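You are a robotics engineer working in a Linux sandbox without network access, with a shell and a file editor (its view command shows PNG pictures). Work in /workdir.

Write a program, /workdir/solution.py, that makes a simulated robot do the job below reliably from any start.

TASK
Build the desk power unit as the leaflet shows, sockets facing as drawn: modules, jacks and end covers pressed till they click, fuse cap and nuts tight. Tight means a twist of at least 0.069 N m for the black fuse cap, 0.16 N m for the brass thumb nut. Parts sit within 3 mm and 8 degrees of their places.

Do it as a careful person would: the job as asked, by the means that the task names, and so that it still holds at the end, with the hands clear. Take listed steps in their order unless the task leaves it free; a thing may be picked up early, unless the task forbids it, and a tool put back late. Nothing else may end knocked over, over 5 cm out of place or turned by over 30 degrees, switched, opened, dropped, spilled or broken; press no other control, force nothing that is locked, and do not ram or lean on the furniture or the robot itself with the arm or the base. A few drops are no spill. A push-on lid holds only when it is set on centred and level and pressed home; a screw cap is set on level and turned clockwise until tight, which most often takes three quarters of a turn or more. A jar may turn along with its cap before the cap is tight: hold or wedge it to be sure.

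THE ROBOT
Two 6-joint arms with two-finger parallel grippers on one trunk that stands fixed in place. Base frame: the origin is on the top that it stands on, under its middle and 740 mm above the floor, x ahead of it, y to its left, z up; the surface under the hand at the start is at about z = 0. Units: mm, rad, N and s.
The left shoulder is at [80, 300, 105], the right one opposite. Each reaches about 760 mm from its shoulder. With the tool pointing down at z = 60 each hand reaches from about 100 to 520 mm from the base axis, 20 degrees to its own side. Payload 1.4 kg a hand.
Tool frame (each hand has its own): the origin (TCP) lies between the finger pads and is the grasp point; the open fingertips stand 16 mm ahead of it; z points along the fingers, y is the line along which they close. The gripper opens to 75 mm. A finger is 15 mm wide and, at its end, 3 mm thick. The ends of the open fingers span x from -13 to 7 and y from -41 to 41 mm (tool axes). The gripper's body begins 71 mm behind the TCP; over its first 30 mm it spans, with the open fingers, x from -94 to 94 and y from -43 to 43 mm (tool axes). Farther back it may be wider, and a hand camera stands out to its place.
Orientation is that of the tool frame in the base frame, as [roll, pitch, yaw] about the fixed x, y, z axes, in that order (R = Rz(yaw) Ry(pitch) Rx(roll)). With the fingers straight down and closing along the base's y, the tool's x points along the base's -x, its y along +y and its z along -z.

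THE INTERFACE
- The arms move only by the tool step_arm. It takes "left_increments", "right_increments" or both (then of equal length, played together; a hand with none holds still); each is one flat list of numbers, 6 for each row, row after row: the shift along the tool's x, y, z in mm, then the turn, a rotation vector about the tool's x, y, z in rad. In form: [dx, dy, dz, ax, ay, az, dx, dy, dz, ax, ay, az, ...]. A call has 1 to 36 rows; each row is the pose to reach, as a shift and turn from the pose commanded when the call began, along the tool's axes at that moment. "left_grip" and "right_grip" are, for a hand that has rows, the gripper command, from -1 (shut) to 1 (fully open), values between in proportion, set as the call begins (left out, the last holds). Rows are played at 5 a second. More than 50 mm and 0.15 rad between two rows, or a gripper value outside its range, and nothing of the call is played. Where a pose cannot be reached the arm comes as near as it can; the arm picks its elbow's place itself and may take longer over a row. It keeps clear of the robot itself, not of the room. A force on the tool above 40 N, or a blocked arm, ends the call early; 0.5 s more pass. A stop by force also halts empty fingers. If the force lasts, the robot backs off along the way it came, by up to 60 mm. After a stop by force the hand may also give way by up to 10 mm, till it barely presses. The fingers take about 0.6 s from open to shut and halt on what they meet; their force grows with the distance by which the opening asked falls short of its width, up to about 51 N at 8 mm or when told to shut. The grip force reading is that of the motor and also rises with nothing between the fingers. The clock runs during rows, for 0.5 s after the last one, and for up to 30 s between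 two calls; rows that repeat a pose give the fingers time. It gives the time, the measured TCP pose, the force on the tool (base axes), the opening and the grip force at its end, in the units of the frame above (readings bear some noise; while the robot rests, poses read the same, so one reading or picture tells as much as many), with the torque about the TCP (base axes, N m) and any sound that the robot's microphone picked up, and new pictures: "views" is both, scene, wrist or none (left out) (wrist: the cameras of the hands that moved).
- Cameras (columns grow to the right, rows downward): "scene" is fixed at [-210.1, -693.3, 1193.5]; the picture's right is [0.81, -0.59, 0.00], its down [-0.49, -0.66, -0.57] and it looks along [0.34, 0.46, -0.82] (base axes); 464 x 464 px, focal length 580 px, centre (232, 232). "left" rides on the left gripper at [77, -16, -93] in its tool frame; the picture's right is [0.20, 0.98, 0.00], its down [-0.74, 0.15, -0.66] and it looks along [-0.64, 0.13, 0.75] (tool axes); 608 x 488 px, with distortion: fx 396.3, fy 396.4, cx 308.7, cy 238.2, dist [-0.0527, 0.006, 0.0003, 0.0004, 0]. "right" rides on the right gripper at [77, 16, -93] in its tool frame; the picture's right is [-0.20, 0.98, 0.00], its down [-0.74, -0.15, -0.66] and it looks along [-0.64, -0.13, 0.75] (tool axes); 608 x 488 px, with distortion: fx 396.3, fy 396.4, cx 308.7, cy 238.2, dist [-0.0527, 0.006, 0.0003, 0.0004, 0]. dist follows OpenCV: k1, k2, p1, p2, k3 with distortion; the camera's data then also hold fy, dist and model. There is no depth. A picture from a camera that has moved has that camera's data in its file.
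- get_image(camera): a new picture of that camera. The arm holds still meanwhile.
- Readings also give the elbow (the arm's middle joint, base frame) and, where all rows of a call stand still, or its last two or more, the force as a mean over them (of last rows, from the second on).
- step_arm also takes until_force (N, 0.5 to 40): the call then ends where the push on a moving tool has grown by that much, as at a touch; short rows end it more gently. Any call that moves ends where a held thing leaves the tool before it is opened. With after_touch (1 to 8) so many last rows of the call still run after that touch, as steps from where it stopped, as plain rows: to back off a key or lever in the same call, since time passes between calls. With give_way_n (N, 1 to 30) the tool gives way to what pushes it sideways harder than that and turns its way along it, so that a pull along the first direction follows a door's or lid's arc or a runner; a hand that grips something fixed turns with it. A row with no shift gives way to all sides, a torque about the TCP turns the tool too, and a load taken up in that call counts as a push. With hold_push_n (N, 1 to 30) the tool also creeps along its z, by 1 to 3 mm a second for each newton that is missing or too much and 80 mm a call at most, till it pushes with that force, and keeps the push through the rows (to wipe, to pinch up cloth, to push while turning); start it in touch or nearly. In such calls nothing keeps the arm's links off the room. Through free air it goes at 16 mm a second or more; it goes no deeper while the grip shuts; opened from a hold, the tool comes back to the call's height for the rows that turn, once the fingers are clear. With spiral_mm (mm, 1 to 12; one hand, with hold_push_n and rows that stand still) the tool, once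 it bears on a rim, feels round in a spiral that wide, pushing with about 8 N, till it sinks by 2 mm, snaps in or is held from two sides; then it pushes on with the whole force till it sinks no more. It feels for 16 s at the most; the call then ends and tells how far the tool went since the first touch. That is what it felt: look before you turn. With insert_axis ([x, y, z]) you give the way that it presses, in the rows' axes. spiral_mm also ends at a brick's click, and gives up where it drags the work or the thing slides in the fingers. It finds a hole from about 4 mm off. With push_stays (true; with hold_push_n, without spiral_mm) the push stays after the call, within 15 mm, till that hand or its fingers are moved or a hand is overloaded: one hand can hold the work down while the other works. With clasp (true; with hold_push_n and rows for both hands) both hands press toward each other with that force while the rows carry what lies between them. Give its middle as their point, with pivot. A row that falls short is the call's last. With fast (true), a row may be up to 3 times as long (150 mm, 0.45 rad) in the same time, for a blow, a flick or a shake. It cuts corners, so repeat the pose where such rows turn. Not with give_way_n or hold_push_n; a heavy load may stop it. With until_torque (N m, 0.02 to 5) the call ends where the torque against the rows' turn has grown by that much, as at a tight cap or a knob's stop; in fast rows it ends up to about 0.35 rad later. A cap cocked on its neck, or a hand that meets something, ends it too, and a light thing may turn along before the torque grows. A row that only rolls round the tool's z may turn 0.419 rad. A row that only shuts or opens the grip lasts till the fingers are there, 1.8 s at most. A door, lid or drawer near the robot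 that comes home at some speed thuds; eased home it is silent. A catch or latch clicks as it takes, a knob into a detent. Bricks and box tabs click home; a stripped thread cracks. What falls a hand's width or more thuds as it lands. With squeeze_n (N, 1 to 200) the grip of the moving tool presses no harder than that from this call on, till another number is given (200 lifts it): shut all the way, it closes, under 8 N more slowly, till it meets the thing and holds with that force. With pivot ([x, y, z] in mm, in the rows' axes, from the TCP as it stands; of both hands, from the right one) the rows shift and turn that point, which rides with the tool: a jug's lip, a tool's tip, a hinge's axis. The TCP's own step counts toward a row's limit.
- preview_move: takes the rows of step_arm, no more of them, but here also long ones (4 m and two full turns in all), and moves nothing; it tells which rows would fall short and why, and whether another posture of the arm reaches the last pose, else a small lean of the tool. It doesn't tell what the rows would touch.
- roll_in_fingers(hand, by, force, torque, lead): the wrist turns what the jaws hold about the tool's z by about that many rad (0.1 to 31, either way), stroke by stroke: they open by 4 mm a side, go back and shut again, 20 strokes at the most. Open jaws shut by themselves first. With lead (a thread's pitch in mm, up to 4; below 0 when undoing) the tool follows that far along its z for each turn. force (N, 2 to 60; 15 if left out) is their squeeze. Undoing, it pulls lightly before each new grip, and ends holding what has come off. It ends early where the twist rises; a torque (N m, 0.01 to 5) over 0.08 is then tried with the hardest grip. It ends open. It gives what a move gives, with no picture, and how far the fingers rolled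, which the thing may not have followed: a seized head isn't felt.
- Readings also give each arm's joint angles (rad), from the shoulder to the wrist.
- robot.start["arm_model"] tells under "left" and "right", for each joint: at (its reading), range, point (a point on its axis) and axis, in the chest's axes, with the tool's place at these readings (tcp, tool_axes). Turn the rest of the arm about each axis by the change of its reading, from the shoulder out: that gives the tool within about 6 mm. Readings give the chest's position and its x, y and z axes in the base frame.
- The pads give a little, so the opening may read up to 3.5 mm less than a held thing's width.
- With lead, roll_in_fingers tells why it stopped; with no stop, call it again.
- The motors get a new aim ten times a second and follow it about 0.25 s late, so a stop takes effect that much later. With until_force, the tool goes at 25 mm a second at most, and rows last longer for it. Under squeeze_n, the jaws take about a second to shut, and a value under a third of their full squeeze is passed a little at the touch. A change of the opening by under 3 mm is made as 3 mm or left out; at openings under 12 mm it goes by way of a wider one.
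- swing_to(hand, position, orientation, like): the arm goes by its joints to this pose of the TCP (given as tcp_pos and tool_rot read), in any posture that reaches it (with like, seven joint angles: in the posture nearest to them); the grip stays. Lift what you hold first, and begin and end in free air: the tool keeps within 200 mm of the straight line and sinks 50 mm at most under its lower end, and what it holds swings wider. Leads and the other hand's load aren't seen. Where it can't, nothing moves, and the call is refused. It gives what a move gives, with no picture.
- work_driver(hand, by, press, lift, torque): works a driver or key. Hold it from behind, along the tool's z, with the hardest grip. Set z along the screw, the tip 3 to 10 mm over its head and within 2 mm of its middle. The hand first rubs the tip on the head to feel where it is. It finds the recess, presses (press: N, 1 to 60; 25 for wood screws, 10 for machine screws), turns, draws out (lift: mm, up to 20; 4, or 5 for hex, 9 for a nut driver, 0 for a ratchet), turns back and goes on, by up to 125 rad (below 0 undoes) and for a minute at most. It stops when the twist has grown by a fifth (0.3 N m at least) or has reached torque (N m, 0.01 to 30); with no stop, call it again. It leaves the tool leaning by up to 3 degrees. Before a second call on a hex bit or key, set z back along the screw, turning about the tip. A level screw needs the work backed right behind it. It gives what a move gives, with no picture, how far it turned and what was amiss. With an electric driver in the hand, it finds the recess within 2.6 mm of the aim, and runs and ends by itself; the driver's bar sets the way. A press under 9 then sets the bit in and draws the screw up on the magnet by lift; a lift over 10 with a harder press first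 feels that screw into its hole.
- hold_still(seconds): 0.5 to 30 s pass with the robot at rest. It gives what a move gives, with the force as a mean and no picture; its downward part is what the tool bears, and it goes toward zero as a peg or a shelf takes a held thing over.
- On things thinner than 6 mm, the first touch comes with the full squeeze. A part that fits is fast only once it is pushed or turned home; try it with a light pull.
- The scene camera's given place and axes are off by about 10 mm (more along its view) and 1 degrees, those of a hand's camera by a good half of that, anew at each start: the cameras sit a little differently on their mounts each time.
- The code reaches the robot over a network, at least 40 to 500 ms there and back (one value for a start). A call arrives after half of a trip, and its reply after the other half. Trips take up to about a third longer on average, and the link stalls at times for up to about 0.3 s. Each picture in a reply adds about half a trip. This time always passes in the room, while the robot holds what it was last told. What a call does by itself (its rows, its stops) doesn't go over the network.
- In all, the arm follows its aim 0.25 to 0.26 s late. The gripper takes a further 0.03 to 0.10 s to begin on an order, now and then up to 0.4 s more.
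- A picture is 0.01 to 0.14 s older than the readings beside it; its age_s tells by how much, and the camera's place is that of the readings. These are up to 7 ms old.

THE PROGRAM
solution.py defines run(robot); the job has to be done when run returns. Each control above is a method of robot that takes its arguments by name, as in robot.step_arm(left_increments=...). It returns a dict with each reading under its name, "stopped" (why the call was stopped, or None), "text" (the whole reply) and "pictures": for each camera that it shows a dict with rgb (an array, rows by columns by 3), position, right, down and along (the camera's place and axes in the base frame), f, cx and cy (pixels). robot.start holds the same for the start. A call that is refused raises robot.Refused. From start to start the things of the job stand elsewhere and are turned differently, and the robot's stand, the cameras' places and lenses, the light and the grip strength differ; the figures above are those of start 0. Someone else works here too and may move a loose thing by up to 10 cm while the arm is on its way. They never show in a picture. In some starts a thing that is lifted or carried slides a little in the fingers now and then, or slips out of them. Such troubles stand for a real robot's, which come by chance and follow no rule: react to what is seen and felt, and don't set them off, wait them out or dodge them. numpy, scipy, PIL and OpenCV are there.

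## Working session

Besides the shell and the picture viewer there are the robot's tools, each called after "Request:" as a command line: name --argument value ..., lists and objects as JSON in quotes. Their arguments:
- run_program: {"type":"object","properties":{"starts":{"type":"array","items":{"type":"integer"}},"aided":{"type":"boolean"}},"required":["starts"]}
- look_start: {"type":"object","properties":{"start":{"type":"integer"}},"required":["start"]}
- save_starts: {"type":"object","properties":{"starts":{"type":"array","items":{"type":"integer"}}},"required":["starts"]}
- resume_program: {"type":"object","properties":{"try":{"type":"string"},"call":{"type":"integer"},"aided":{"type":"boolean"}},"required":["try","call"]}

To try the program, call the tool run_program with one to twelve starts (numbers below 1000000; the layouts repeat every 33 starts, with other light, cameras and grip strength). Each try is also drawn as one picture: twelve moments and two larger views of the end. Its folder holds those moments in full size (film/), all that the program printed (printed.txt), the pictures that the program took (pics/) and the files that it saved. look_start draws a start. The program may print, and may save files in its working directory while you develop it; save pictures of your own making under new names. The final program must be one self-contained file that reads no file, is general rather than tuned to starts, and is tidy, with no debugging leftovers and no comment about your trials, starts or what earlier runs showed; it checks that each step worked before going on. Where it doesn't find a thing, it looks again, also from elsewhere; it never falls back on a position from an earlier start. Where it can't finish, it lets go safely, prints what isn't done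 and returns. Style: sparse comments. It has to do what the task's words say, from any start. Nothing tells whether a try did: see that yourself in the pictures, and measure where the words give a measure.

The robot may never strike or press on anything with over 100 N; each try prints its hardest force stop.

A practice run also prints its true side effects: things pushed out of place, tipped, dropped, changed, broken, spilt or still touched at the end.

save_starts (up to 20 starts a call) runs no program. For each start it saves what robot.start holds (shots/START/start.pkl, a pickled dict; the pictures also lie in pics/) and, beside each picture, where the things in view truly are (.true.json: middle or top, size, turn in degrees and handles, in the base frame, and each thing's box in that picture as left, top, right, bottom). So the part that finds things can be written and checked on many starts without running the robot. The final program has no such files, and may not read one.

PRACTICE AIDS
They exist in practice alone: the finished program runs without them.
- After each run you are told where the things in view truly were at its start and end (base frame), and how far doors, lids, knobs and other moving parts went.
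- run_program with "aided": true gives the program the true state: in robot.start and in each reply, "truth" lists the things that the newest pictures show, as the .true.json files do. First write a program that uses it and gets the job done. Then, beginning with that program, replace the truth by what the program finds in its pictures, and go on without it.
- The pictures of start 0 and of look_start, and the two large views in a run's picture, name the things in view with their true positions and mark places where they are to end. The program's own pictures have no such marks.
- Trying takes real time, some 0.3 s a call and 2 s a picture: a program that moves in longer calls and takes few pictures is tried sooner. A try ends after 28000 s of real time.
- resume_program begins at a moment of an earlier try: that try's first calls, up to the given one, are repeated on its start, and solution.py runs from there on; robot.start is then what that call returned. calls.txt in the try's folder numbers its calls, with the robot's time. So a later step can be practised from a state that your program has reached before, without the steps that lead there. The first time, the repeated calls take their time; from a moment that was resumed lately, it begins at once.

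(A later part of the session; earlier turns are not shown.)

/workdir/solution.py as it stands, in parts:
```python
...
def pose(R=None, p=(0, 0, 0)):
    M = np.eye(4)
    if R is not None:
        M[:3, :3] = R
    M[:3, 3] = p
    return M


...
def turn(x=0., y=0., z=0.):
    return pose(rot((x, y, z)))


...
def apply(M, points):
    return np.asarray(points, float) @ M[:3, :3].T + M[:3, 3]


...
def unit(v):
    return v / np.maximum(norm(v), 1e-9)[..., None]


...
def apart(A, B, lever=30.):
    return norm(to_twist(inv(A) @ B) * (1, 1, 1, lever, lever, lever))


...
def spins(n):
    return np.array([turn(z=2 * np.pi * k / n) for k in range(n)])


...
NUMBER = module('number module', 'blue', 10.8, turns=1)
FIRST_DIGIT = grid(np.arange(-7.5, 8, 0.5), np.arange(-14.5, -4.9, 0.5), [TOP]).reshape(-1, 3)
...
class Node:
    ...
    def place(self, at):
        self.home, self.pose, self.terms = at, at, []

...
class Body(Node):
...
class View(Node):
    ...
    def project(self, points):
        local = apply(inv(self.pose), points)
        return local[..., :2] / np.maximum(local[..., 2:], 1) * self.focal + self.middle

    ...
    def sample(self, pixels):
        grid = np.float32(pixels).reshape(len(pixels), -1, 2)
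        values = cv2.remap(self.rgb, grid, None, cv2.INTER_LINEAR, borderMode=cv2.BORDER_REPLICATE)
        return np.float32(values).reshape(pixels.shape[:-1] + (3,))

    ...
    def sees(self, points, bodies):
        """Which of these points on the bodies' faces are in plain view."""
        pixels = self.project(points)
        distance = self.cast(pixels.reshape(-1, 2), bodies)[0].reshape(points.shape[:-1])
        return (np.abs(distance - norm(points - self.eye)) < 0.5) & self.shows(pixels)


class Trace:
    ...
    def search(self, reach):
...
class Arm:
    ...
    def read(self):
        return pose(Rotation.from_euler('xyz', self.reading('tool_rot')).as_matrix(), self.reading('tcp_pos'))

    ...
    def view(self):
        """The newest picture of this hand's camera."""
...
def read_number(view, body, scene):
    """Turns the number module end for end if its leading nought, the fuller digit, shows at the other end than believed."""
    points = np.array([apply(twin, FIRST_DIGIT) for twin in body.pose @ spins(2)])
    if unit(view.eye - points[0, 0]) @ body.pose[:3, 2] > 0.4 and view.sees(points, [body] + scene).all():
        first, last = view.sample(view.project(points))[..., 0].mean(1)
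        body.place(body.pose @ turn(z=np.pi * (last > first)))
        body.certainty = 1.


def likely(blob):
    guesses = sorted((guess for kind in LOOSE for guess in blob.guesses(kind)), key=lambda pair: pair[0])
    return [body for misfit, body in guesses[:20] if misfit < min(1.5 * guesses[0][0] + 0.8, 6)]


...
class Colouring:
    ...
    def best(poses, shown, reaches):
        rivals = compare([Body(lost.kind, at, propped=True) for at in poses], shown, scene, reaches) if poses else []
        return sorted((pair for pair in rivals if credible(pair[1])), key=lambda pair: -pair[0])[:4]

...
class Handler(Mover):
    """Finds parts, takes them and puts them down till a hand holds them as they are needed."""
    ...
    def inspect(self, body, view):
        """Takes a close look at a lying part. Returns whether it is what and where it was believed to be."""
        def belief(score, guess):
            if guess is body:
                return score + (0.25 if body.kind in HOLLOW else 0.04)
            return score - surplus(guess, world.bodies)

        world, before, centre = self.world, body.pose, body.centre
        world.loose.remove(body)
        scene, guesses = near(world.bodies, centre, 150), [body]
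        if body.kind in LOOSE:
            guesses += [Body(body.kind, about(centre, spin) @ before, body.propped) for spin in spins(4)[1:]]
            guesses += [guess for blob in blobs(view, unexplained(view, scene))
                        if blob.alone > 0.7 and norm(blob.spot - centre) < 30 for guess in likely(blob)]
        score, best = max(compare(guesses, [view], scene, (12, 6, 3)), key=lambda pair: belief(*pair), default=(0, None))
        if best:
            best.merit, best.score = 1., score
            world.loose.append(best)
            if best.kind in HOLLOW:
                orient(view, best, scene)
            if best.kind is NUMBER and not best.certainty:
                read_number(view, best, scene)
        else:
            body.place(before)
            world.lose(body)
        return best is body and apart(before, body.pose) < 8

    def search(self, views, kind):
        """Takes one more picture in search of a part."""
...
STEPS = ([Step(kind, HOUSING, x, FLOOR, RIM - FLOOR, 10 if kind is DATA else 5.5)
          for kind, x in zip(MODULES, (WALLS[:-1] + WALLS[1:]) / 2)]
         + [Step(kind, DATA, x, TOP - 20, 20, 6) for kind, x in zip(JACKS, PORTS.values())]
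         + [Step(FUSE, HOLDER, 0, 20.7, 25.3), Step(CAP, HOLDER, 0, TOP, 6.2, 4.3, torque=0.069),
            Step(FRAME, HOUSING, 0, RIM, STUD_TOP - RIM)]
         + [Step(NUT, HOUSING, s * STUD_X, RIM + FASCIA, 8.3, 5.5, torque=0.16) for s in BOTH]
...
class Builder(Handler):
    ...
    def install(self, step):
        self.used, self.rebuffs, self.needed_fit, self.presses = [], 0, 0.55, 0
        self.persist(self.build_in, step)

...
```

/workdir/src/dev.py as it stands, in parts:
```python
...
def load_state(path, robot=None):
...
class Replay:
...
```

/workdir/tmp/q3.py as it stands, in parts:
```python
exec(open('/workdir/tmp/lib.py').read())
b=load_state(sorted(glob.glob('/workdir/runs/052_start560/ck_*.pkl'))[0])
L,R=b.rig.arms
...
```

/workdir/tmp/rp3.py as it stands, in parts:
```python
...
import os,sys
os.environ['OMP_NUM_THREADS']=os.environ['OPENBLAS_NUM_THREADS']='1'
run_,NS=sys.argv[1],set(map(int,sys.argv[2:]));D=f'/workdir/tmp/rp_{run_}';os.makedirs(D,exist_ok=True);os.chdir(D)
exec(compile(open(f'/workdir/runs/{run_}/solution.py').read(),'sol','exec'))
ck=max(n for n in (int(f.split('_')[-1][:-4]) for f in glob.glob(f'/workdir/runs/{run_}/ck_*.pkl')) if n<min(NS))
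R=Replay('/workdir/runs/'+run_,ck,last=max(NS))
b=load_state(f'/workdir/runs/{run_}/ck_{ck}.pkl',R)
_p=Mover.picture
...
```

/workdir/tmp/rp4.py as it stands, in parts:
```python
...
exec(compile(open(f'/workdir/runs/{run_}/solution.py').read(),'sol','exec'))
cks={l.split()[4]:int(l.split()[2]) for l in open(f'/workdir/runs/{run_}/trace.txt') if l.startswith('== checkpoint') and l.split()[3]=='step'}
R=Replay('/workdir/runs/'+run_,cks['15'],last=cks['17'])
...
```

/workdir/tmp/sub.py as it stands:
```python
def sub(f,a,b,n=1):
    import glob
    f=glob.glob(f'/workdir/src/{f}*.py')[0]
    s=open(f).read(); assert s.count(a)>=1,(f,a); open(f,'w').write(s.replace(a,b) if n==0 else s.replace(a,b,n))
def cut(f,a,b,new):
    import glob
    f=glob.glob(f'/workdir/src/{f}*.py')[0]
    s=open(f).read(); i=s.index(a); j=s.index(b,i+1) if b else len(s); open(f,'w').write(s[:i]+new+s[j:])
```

View /workdir/tmp/m.png

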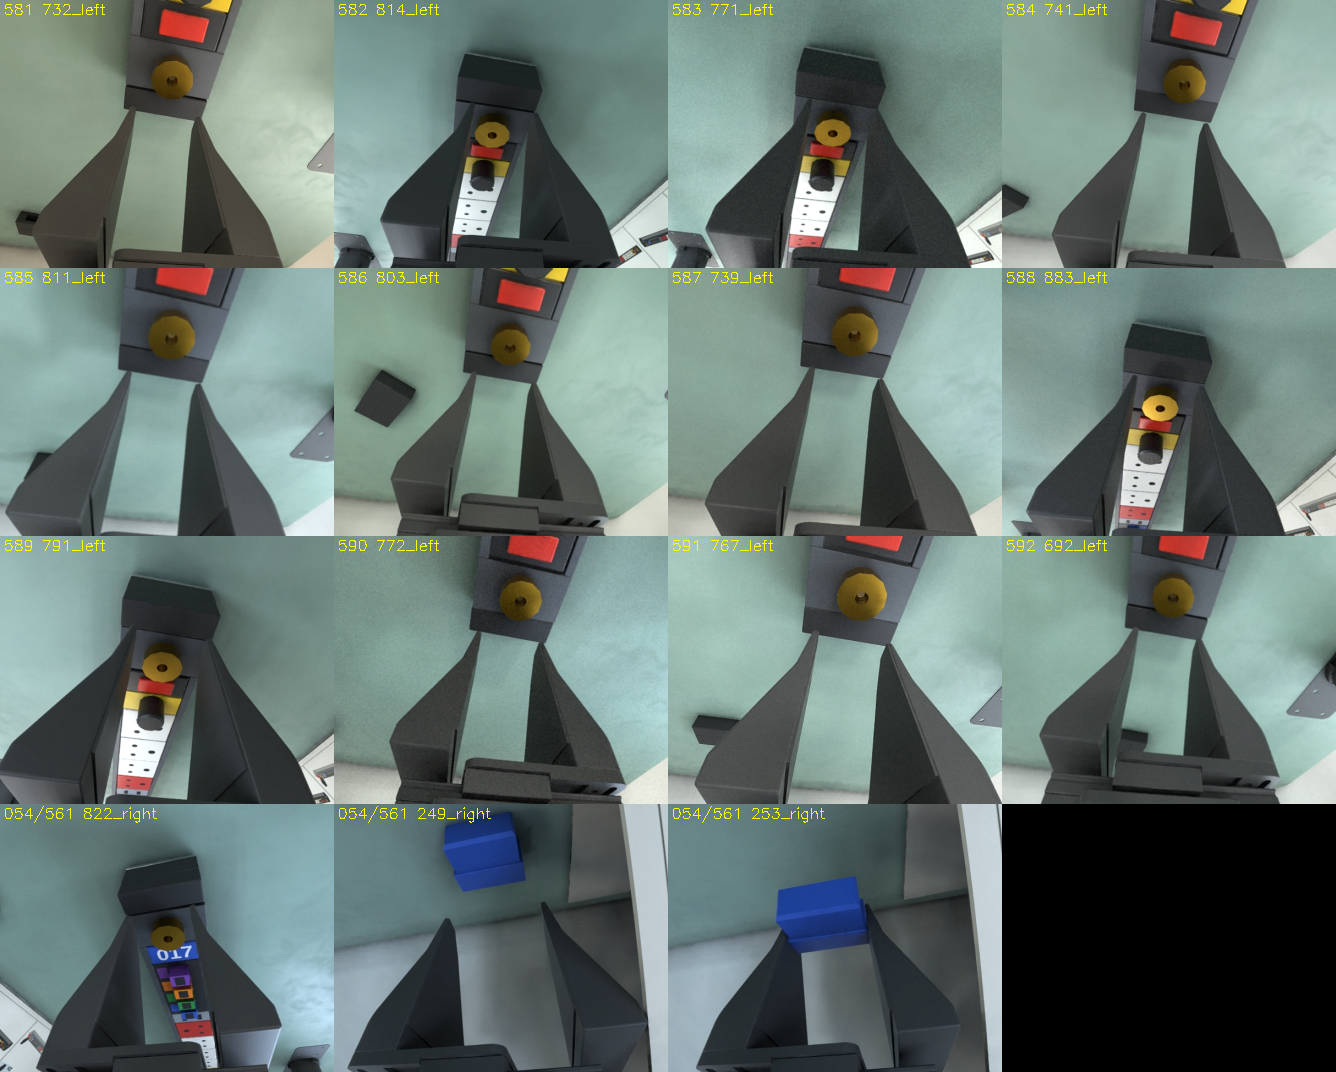

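```bash
cd /workdir && python3 - <<'E'
import glob,cv2,json,numpy as np
num=lambda p:int(p.split('/')[-1].split('_')[0])
ims=[]
for f in sorted(glob.glob('runs/054_start561/pics/*_*t.png'),key=num):
    if 253<num(f)<300 and len(ims)<16:
        im=cv2.imread(f);im=np.clip(im*(200/np.percentile(im,95)),0,255).astype(np.uint8)
        im=cv2.resize(im,None,fx=.55,fy=.55,interpolation=cv2.INTER_AREA);cv2.putText(im,f.split('/')[-1][:-4],(3,14),0,.5,(0,255,255),1);ims.append(im)
while len(ims)%4: ims.append(ims[0]*0)
cv2.imwrite('tmp/m.png',np.vstack([np.hstack(ims[i:i+4]) for i in range(0,len(ims),4)]))
E
sed -n 20,52p src/25_parts.py; sed -n 60,209p src/70_route.py
```

```text
    def rest(self, down):
        """The pose, centred over the origin, in which it lies on the face that looks this way."""
        centre, faces = self.shape.centre, ConvexHull(self.shape.points).equations
        normal = faces[np.argmin(faces[:, :3] @ down / (faces @ np.r_[centre, 1])), :3] * (np.abs(down) + UP > 0)
        R = Rotation.align_vectors([-UP], [unit(normal)])[0].as_matrix()
        return pose(R, np.r_[-(R @ centre)[:2], -(self.shape.points @ R[2]).min()])


def module(name, colour, half, solids=(), marks=(), foot=None, axes=(0, 1, 2), **more):
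    solids = [box(foot or colour, half - 1.45, 20.3, 0, 22.1, chamfer=1.8), box(colour, half, 22.35, 22.1, TOP), *solids]
    return Kind(name, solids, marks, grip=22., axes=axes, **more)


ROUND, TOP, BOTH = 24, 39.9, (-1, 1)
WALLS = -180 + 22.5 * np.array([0, 1, 2, 4, 6, 8, 10, 11, 15, 16])
FLOOR, RIM, FASCIA, STUD_X, STUD_TOP, TONGUE_X, TONGUE_TOP = 6., 27.9, 17., 197.9, 53.2, 222.5, 22.2
PORTS = dict(zip(('blue', 'green', 'orange', 'purple'), 21 * (np.arange(4) - 1.5)))
PINS = [('hole', circle(3.75, TOP, 0, 11.05))] + [('hole', circle(2.7, TOP, s * 9.55, -8)) for s in BOTH]

SWITCH = module('switch module', 'black', 10.8, [box('red', 6.2, 13, TOP, 42.6)], axes=(0, 1))
HOLDER = module('fuse module', 'yellow', 10.8, [turned('black', [(6.9, TOP), (6.9, 46)])], [('hole', circle(3.6, 46))],
                axes=(0, 1))
WHITE = module('white socket', 'white', 22.1, marks=PINS, foot='grey', count=3, turns=1)
RED = module('red socket', 'red', 22.1, marks=PINS, turns=1)
CHARGER = module('charger module', 'grey', 10.8, marks=[('hole', square(6.5, 2.7, TOP, 0, s * 9)) for s in BOTH])
DATA = module('data module', 'black', 44.6, axes=(1, 2), turns=1,
              marks=[mark for colour, x in PORTS.items()
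                     for mark in (('hole', square(7.8, 8.7, TOP, x)), (colour, square(7.5, 4.5, TOP, x, 15.5)))])
NUMBER = module('number module', 'blue', 10.8, turns=1)
FIRST_DIGIT = grid(np.arange(-7.5, 8, 0.5), np.arange(-14.5, -4.9, 0.5), [TOP]).reshape(-1, 3)
JACKS = [Kind(colour + ' jack', [box(colour, 7.4, 8.35, 0, 31, chamfer=1.65)], [('hole', square(5.8, 4.5, 31))],
              axes=(0, 1, 2)) for colour in PORTS]
        kind = body.kind
        self.grasps, self.tipping = Grasps(kind), 1. if kind is FUSE else 0.25
        self.slant = 0.5 if body.propped else LEVEL
        self.final = np.array([np.min([self.closing(arm, goal @ self.grasps.poses, self.grasps.widths) for goal in goals], 0)
                               for arm in arms])
        places, fees = [], []
        for (spot, room), rest in itertools.product(self.spots(), kind.rests):
            alike = len(kind.twins) if abs(rest[2, 2]) > 0.9 and not kind.round else 1
            for yaw in spins(12)[:12 // alike]:
                places.append(shift(*spot) @ yaw @ rest)
                fees.append(1 + 6 / room + 1.5 * (kind is FUSE)
                            + (rest[2, 2] < 0.9) * (2 if kind.round else 0.2 + 0.3 * (abs(rest[2, 0]) < 0.9)))
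        self.places, self.fees, self.checked = np.array(places), np.float32(fees), np.zeros(len(places), bool)
        self.costs = np.array([self.at(place @ self.grasps.poses) for place in places])

    def spots(self):
        """Free spots of the top, well spread over the arms' reach, each with the room round the part."""
        world, found, room = self.world, [], self.world.openness(SPOTS, self.body)
        reach = from_shoulders(SPOTS)
        for count, off in [(8, reach.max(0) - 380)] + [(6, np.abs(r - 310) - 70) for r in reach]:
            worth = np.where((room > 10) & (at_cells(world.top, SPOTS) > 0) & (SPOTS[:, 0] > 110),
                             np.minimum(room, 70) - 0.5 * np.maximum(off, 0), -1e3)
            for _ in range(count):
                best = np.argmax(worth)
                found += [(SPOTS[best], room[best])] * int(worth[best] > -1e3)
                worth[norm(SPOTS - SPOTS[best]) < 65] = -1e3
        return found or [(np.zeros(3), 1e-3)]

    def closing(self, arm, tools, widths):
        lean = np.arccos(np.clip(-tools[:, 2, 2], -1, 1))
        costs = strain(arm, np.where((lean < 2.2 * self.lean)[:, None, None], tools, np.eye(4)), widths, self.world, [self.body])
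        return costs + (lean / self.lean) ** 2

    def at(self, tools, world=None):
        """The strain of each arm with each grasp, given the tool poses that these come to."""
        costs = np.full((len(self.arms), len(tools)), NEVER, np.float32)
        level = (np.abs(tools[:, 2, 1]) < self.slant) & (tools[:, 2, 2] < -0.4)
        tools, widths = tools[level], self.grasps.widths[level]
        costs[:, level] = [strain(arm, tools, widths, world, [self.body], self.slant) for arm in self.arms]
        return costs

    def solve(self, choose):
        """Calls `choose` with the cost to go from each place and from each grasp, till its whole chain is checked.

        A part may be set down tipped by one notch; it then rights itself.
        """
        akin, tipping = self.grasps.akin, self.tipping * np.array([0, 1, 1])
        while True:
            held = self.final
            for _ in range(4):
                onward = (self.costs + held).min((1, 2)) + self.fees + np.float32(0.25) * ~self.checked
                held = np.float32(np.minimum(self.final, ((self.costs + onward[:, None, None]).min(0)[:, akin] + tipping).min(2)))
            cost, choice, place, grasp = choose(onward, held)
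            chain = []
            while len(chain) < 5:
                if place is not None:
                    chain.append(place)
                    grasp = np.unravel_index(np.argmin(self.costs[place] + held), held.shape)
                if self.final[grasp] <= held[grasp] + 1e-4:
                    break
                place = np.argmin((self.costs[:, grasp[0], akin[grasp[1]]] + tipping).min(1) + onward)
            if cost >= NEVER:
                raise Failed(f'no hand can bring the {self.body.kind.name} to its place')
            if self.checked[chain].all():
                return cost, choice, chain
            for place in chain:
                if not self.checked[place]:
                    self.costs[place] = self.at(self.places[place] @ self.grasps.poses, self.world)
                    self.checked[place] = True

    def nudged(self, slide, tilt, skew, spin=0):
        """The tool poses of all grasps, slid, tilted and skewed, and the strain of each. On round parts they slide up."""
        def depth(grasps):
            return -outside(np.abs((grasps @ (-1, 0, TIP - 3, 1))[:, :3] - shape.centre) - shape.high + shape.centre)

        body, shape = self.body, self.body.shape
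        grasps = self.grasps.poses @ about((0, 0, TIP), turn(y=tilt))
        if body.kind.round:
            tips, fee = shift(z=slide) @ body.pose @ turn(z=spin) @ grasps @ shift(z=TIP), 0.6 * slide + 7 * abs(skew)
            tips[:, :3, :3] = rot(skew * UP) @ tips[:, :3, :3]
            tools = tips @ shift(z=-TIP)
        else:
            tools, fee = body.pose @ grasps, 0.15 * abs(slide) + 15 * abs(skew)
            tools[:, :3, 3] += slide * np.cross(tools[:, :3, 1], UP)
            tools = about(body.centre, turn(z=skew)) @ tools
        shallow = depth(inv(body.pose) @ tools) < np.minimum(depth(self.grasps.poses) - 0.3, 3)
        fee = fee + 8 * np.maximum(np.abs(tools[:, 2, 1]) - LEVEL, 0)
        return tools, self.at(tools, self.world) + NEVER * shallow * (body.kind is not FUSE) + fee + 6 * abs(tilt)

    def first_grasp(self, used, most):
        """The arm, the grasp and the width with which to take the part from where it lies; rather none used before."""
        def choose(_, held):
            grasp = np.unravel_index(np.argmin(here + held), held.shape)
            return (here + held)[grasp], grasp, None, grasp

        nudges = FUSE_NUDGES if self.body.kind is FUSE else ROUND_NUDGES if self.body.kind.round else NUDGES
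        tools, ways = (np.array(column) for column in zip(*(self.nudged(*nudge) for nudge in nudges)))
        for arm, grasp in used:
            ways[:, self.arms.index(arm)] += np.exp(-6 * ((tools - self.body.pose @ grasp)[..., :3, :3] ** 2).sum((2, 3)))
        here = ways.min(0)
        cost, (a, g), chain = self.solve(choose)
        if cost > most:
            raise Failed(f'the {self.body.kind.name} lies too awkwardly to be taken')
        arm, width, grasp = self.arms[a], self.grasps.widths[g], inv(self.body.pose) @ tools[np.argmin(ways[:, a, g]), g]
        grasps = np.array([grasp @ shift(z=z) for z in np.arange(0, self.grasps.deeper[g] + 0.1)])
        costs = sum(strain(arm, place @ grasps, width, self.world, [self.body], self.slant)
                    for place in [self.body.pose, *self.places[chain[:1]]])
        if not chain:
            costs += np.min([self.closing(arm, goal @ grasps, width) for goal in self.goals], 0)
        return arm, grasps[np.argmin(costs - 0.06 * np.arange(len(grasps)))], width

    def tipped(self, hold, notch):
        """All places, with the part tipped about the line along which the fingers close."""
        shape = self.body.shape
        poses = self.places @ about(shape.centre, turn(*hold[1, :3] * notch * NOTCH))
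        poses[:, 2, 3] = -(poses[:, 2, :3] @ shape.points.T).min(1)
        return poses

    def next_place(self, arm, width):
        """As this arm now holds the part: the number of its goal, or else where to set it down and how it will lie."""
        def choose(onward, _):
            for _ in range(300):
                best = np.unravel_index(np.argmin(there + onward), there.shape)
                if sure[best]:
                    break
                there[best] += strain(arm, tools[best][None], width, self.world, [self.body])[0] - bare[best]
                sure[best] = True
            best = np.unravel_index(np.argmin(there + onward + NEVER * ~sure), there.shape)
            return (there + onward)[best], best, best[1], None

        if self.body.kind.round:
            holds = arm.hold @ turn(z=np.arctan2(-arm.hold[1, 0], arm.hold[1, 1])) @ spins(2)
            arm.hold = holds[np.argmin(holds[:, 2, :3] @ self.body.kind.rests[1][2, :3])]
        direct = self.closing(arm, self.goals @ inv(arm.hold), width)
        if direct.min() > 1.2:
            notches = np.arange(-5, 6)
            poses = np.array([self.tipped(arm.hold, notch) for notch in notches])
            tools = poses @ inv(arm.hold)
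            bare = np.array([strain(arm, row, width) for row in tools])
            there, sure = bare + self.tipping * np.abs(notches)[:, None] ** 3, np.zeros(bare.shape, bool)
            try:
                cost, best, _ = self.solve(choose)
                if cost < direct.min() - 0.3:
                    return None, (poses[best], self.places[best[1]])
            except Failed:
                if direct.min() >= NEVER:
                    raise
        return np.argmin(direct), None
```

View /workdir/tmp/m.png

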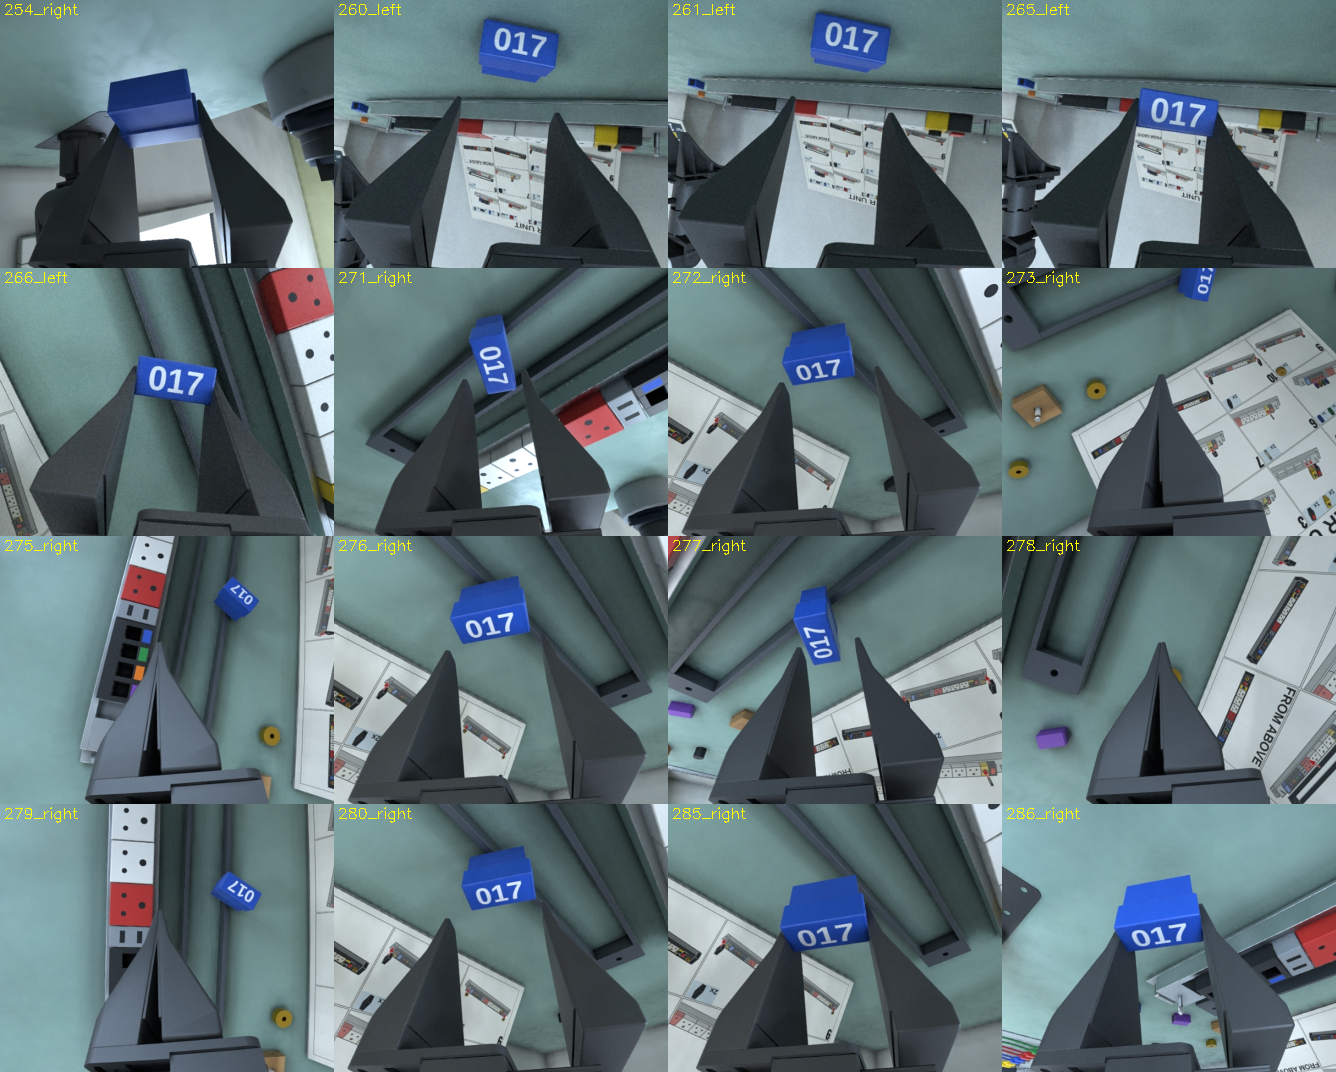

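```bash
cd /workdir && python3 - <<'E'
import glob,cv2,json,numpy as np
num=lambda p:int(p.split('/')[-1].split('_')[0])
ims=[]
for f in sorted(glob.glob('runs/054_start561/pics/*_*t.png'),key=num):
    if 286<num(f)<320 and len(ims)<8:
        im=cv2.imread(f);im=np.clip(im*(200/np.percentile(im,95)),0,255).astype(np.uint8)
        im=cv2.resize(im,None,fx=.55,fy=.55,interpolation=cv2.INTER_AREA);cv2.putText(im,f.split('/')[-1][:-4],(3,14),0,.5,(0,255,255),1);ims.append(im)
while len(ims)%4: ims.append(ims[0]*0)
cv2.imwrite('tmp/m.png',np.vstack([np.hstack(ims[i:i+4]) for i in range(0,len(ims),4)]))
E
cat > tmp/q4.py <<'E'
# replay step 8 of a traced run and print the number evidence at each close look
import os,sys,re
os.environ['OMP_NUM_THREADS']=os.environ['OPENBLAS_NUM_THREADS']='1';os.environ['QUIET']='1'
run_=sys.argv[1];D=f'/workdir/tmp/rp_{run_}';os.makedirs(D,exist_ok=True);os.chdir(D)
exec(compile(open(f'/workdir/runs/{run_}/solution.py').read(),'sol','exec'))
T=open(f'/workdir/runs/{run_}/trace.txt').read()
ck,end=(int(re.search(rf'== checkpoint (\d+) step {k} ',T)[1]) for k in (7,8))
R=Replay('/workdir/runs/'+run_,ck,last=end)
b=load_state(f'/workdir/runs/{run_}/ck_{ck}.pkl',R)
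out=[]
def ev(tag,view,body,scene):
    points=np.array([apply(t,FIRST_DIGIT) for t in body.pose@spins(2)])
    c=unit(view.eye-points[0,0])@body.pose[:3,2]
    if c>0.1 and view.sees(points,[body]+scene).all():
        f,l=view.sample(view.project(points))[...,0].mean(1); out.append(f'{tag}{R.n} cos {c:.2f} d {(f-l)/(f+l):+.2f}')
    else: out.append(f'{tag}{R.n} cos {c:.2f} -')
_i=Handler.inspect
def ins(s,body,view):
    r=_i(s,body,view)
    if s.world.loose[-1].kind is NUMBER: ev('I',view,s.world.loose[-1],[])
    return r
Handler.inspect=ins
try: b.install(STEPS[8])
except BaseException as e: out.append(repr(e))
print(run_,' | '.join(out))
E
cd tmp; ls -d ../runs/057_* | xargs -n1 basename | timeout 400 xargs -P 6 -n1 python3 q4.py 2>&1 | grep "^057" | cut -c1-220
```

```text
057_start570 I209 cos -0.00 - | I217 cos 0.87 d +0.06
057_start563 I246 cos 0.78 d +0.12 | I256 cos 0.87 d +0.08
057_start573 I264 cos 0.09 - | I275 cos 0.90 d +0.08
057_start574 I242 cos 0.79 d +0.10 | I253 cos 0.87 d +0.08
057_start571 I201 cos 0.85 d +0.10 | I202 cos 0.85 d +0.10 | I210 cos 0.92 d +0.15
057_start577 I191 cos -0.17 - | I200 cos 0.87 d +0.09 | I201 cos 0.81 d +0.07
057_start567 I213 cos -0.57 - | I224 cos 0.02 - | I233 cos 0.88 d +0.08 | I234 cos 0.92 d +0.08
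057_start575 I226 cos -0.19 - | I235 cos 0.85 d +0.11 | I236 cos 0.86 d +0.12
057_start578 I202 cos -0.43 - | I211 cos 0.86 d +0.13 | I212 cos 0.86 d +0.13 | I220 cos 0.85 d +0.08
057_start576 I218 cos -0.19 - | I226 cos 0.90 d +0.11 | I234 cos 0.85 d +0.10
057_start579 I240 cos -0.24 - | I250 cos 0.01 - | I261 cos 0.83 d +0.09 | I262 cos 0.85 d +0.10
057_start580 I261 cos 0.84 d +0.11 | I290 cos -0.19 - | I299 cos -0.01 - | I309 cos 0.87 d +0.05
```

View /workdir/tmp/m.png

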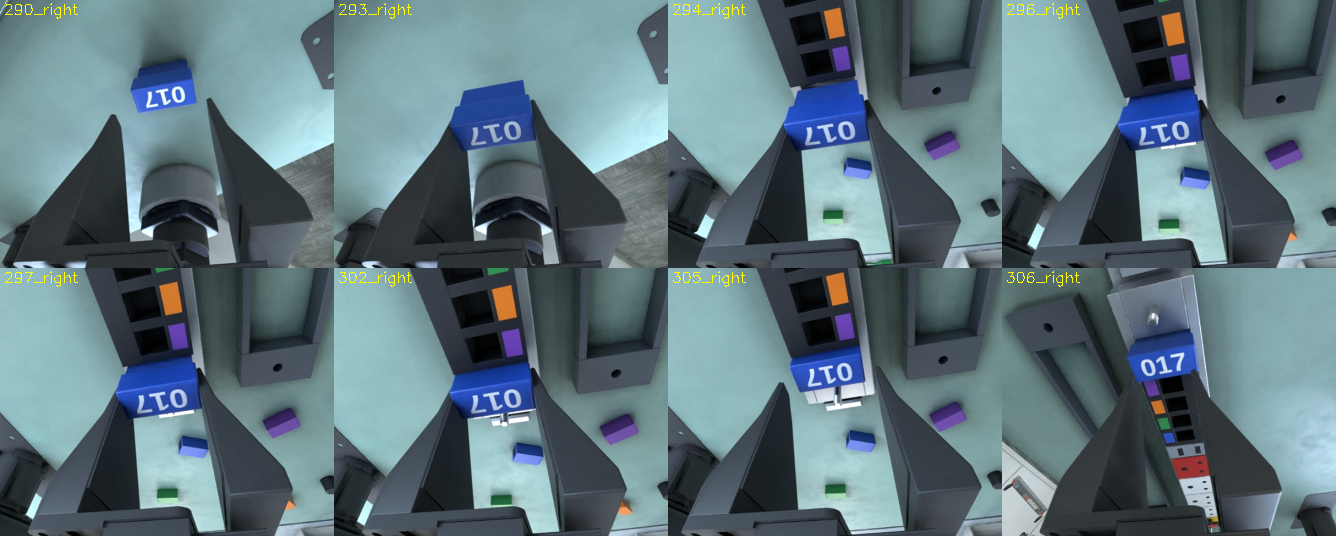

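```bash
cd /workdir/tmp && grep -n certainty ../src/[0-9]*.py | cut -c1-170 && python3 - <<'E'
exec(open('sub.py').read())
sub('55','''    """Turns the number module end for end if its leading nought, the fuller digit, shows at the other end than believed."""
    points = np.array([apply(twin, FIRST_DIGIT) for twin in body.pose @ spins(2)])
    if unit(view.eye - points[0, 0]) @ body.pose[:3, 2] > 0.4 and view.sees(points, [body] + scene).all():
        first, last = view.sample(view.project(points))[..., 0].mean(1)
        body.place(body.pose @ turn(z=np.pi * (last > first)))
        body.certainty = 1.
''','''    """Turns the number module end for end if its leading nought, the fuller digit, shows at the other end than believed.

    A square view outweighs the slanting ones before it.
    """
    points = np.array([apply(twin, FIRST_DIGIT) for twin in body.pose @ spins(2)])
    facing = unit(view.eye - points[0, 0]) @ body.pose[:3, 2]
    if facing > 0.4 and view.sees(points, [body] + scene).all():
        first, last = view.sample(view.project(points))[..., 0].mean(1)
        belief = body.certainty + np.sign(first - last) * facing ** 2
        body.place(body.pose @ turn(z=np.pi * (belief < 0)))
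        body.certainty = min(abs(belief), 0.45)
''')
sub('75','if best.kind is NUMBER and not best.certainty:','if best.kind is NUMBER:')
E
cat > q5.py <<'E'
# new code on logged pictures: same moves as before, and a wrong belief is corrected
import sys,re
exec(open('/workdir/tmp/lib.py').read())
run_=sys.argv[1];os.chdir(f'/workdir/tmp/rp_{run_}')
T=open(f'/workdir/runs/{run_}/trace.txt').read()
ck,end=(int(re.search(rf'== checkpoint (\d+) step {k} ',T)[1]) for k in (7,8))
R=Replay('/workdir/runs/'+run_,ck,last=end)
b=load_state(f'/workdir/runs/{run_}/ck_{ck}.pkl',R)
out=[];_r=read_number
def read_number(view,body,scene):
    _r(view,body,scene)
    w=Body(NUMBER,body.pose@turn(z=np.pi)); w.certainty=0.45; _r(view,w,scene)
    out.append(f'{R.n}:{body.certainty:.2f},'+('fixed' if apart(w.pose,body.pose)<1 else 'unseen'))
try: b.install(STEPS[8]); out.append(f'done {R.n==end}')
except BaseException as e: out.append(repr(e))
print(run_,*out)
E
ls -d ../runs/057_* | xargs -n1 basename | QUIET=1 timeout 400 xargs -P 6 -n1 python3 q5.py 2>&1 | grep "^057" | cut -c1-200; cd .. && ./mk && cp solution.py bak/solution_059.py && tar czf bak/src_059.tgz src && diff bak/solution_057.py solution.py | grep -c '^[<>]'
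```

```text
../src/30_vision.py:35:        self.merit = self.score = self.certainty = 0.
../src/55_find.py:111:    body.certainty += (sign_of_hub if body.kind is NUT else sign_of_opening)(view, body, scene)
../src/55_find.py:112:    if body.certainty < 0:
../src/55_find.py:114:    body.certainty = min(abs(body.certainty), 400)
../src/55_find.py:123:        body.certainty = 1.
../src/75_hands.py:110:            if best.kind is NUMBER and not best.certainty:
057_start570 209:0.00,unseen 217:0.45,fixed done True
057_start563 246:0.45,fixed 256:0.45,fixed done True
057_start573 264:0.00,unseen 275:0.45,fixed done True
057_start574 242:0.45,fixed 253:0.45,fixed done True
057_start571 201:0.45,fixed 202:0.45,fixed 210:0.45,fixed done True
057_start567 213:0.00,unseen 224:0.00,unseen 233:0.45,fixed 234:0.45,fixed done True
057_start577 191:0.00,unseen 200:0.45,fixed 201:0.45,fixed done True
057_start578 202:0.00,unseen 211:0.45,fixed 212:0.45,fixed 220:0.45,fixed done True
057_start576 218:0.00,unseen 226:0.45,fixed 234:0.45,fixed done True
057_start575 226:0.00,unseen 235:0.45,fixed 236:0.45,fixed done True
057_start579 240:0.00,unseen 250:0.00,unseen 261:0.45,fixed 262:0.45,fixed done True
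057_start580 261:0.45,fixed 290:0.00,unseen 299:0.00,unseen 309:0.45,fixed done True
15
```

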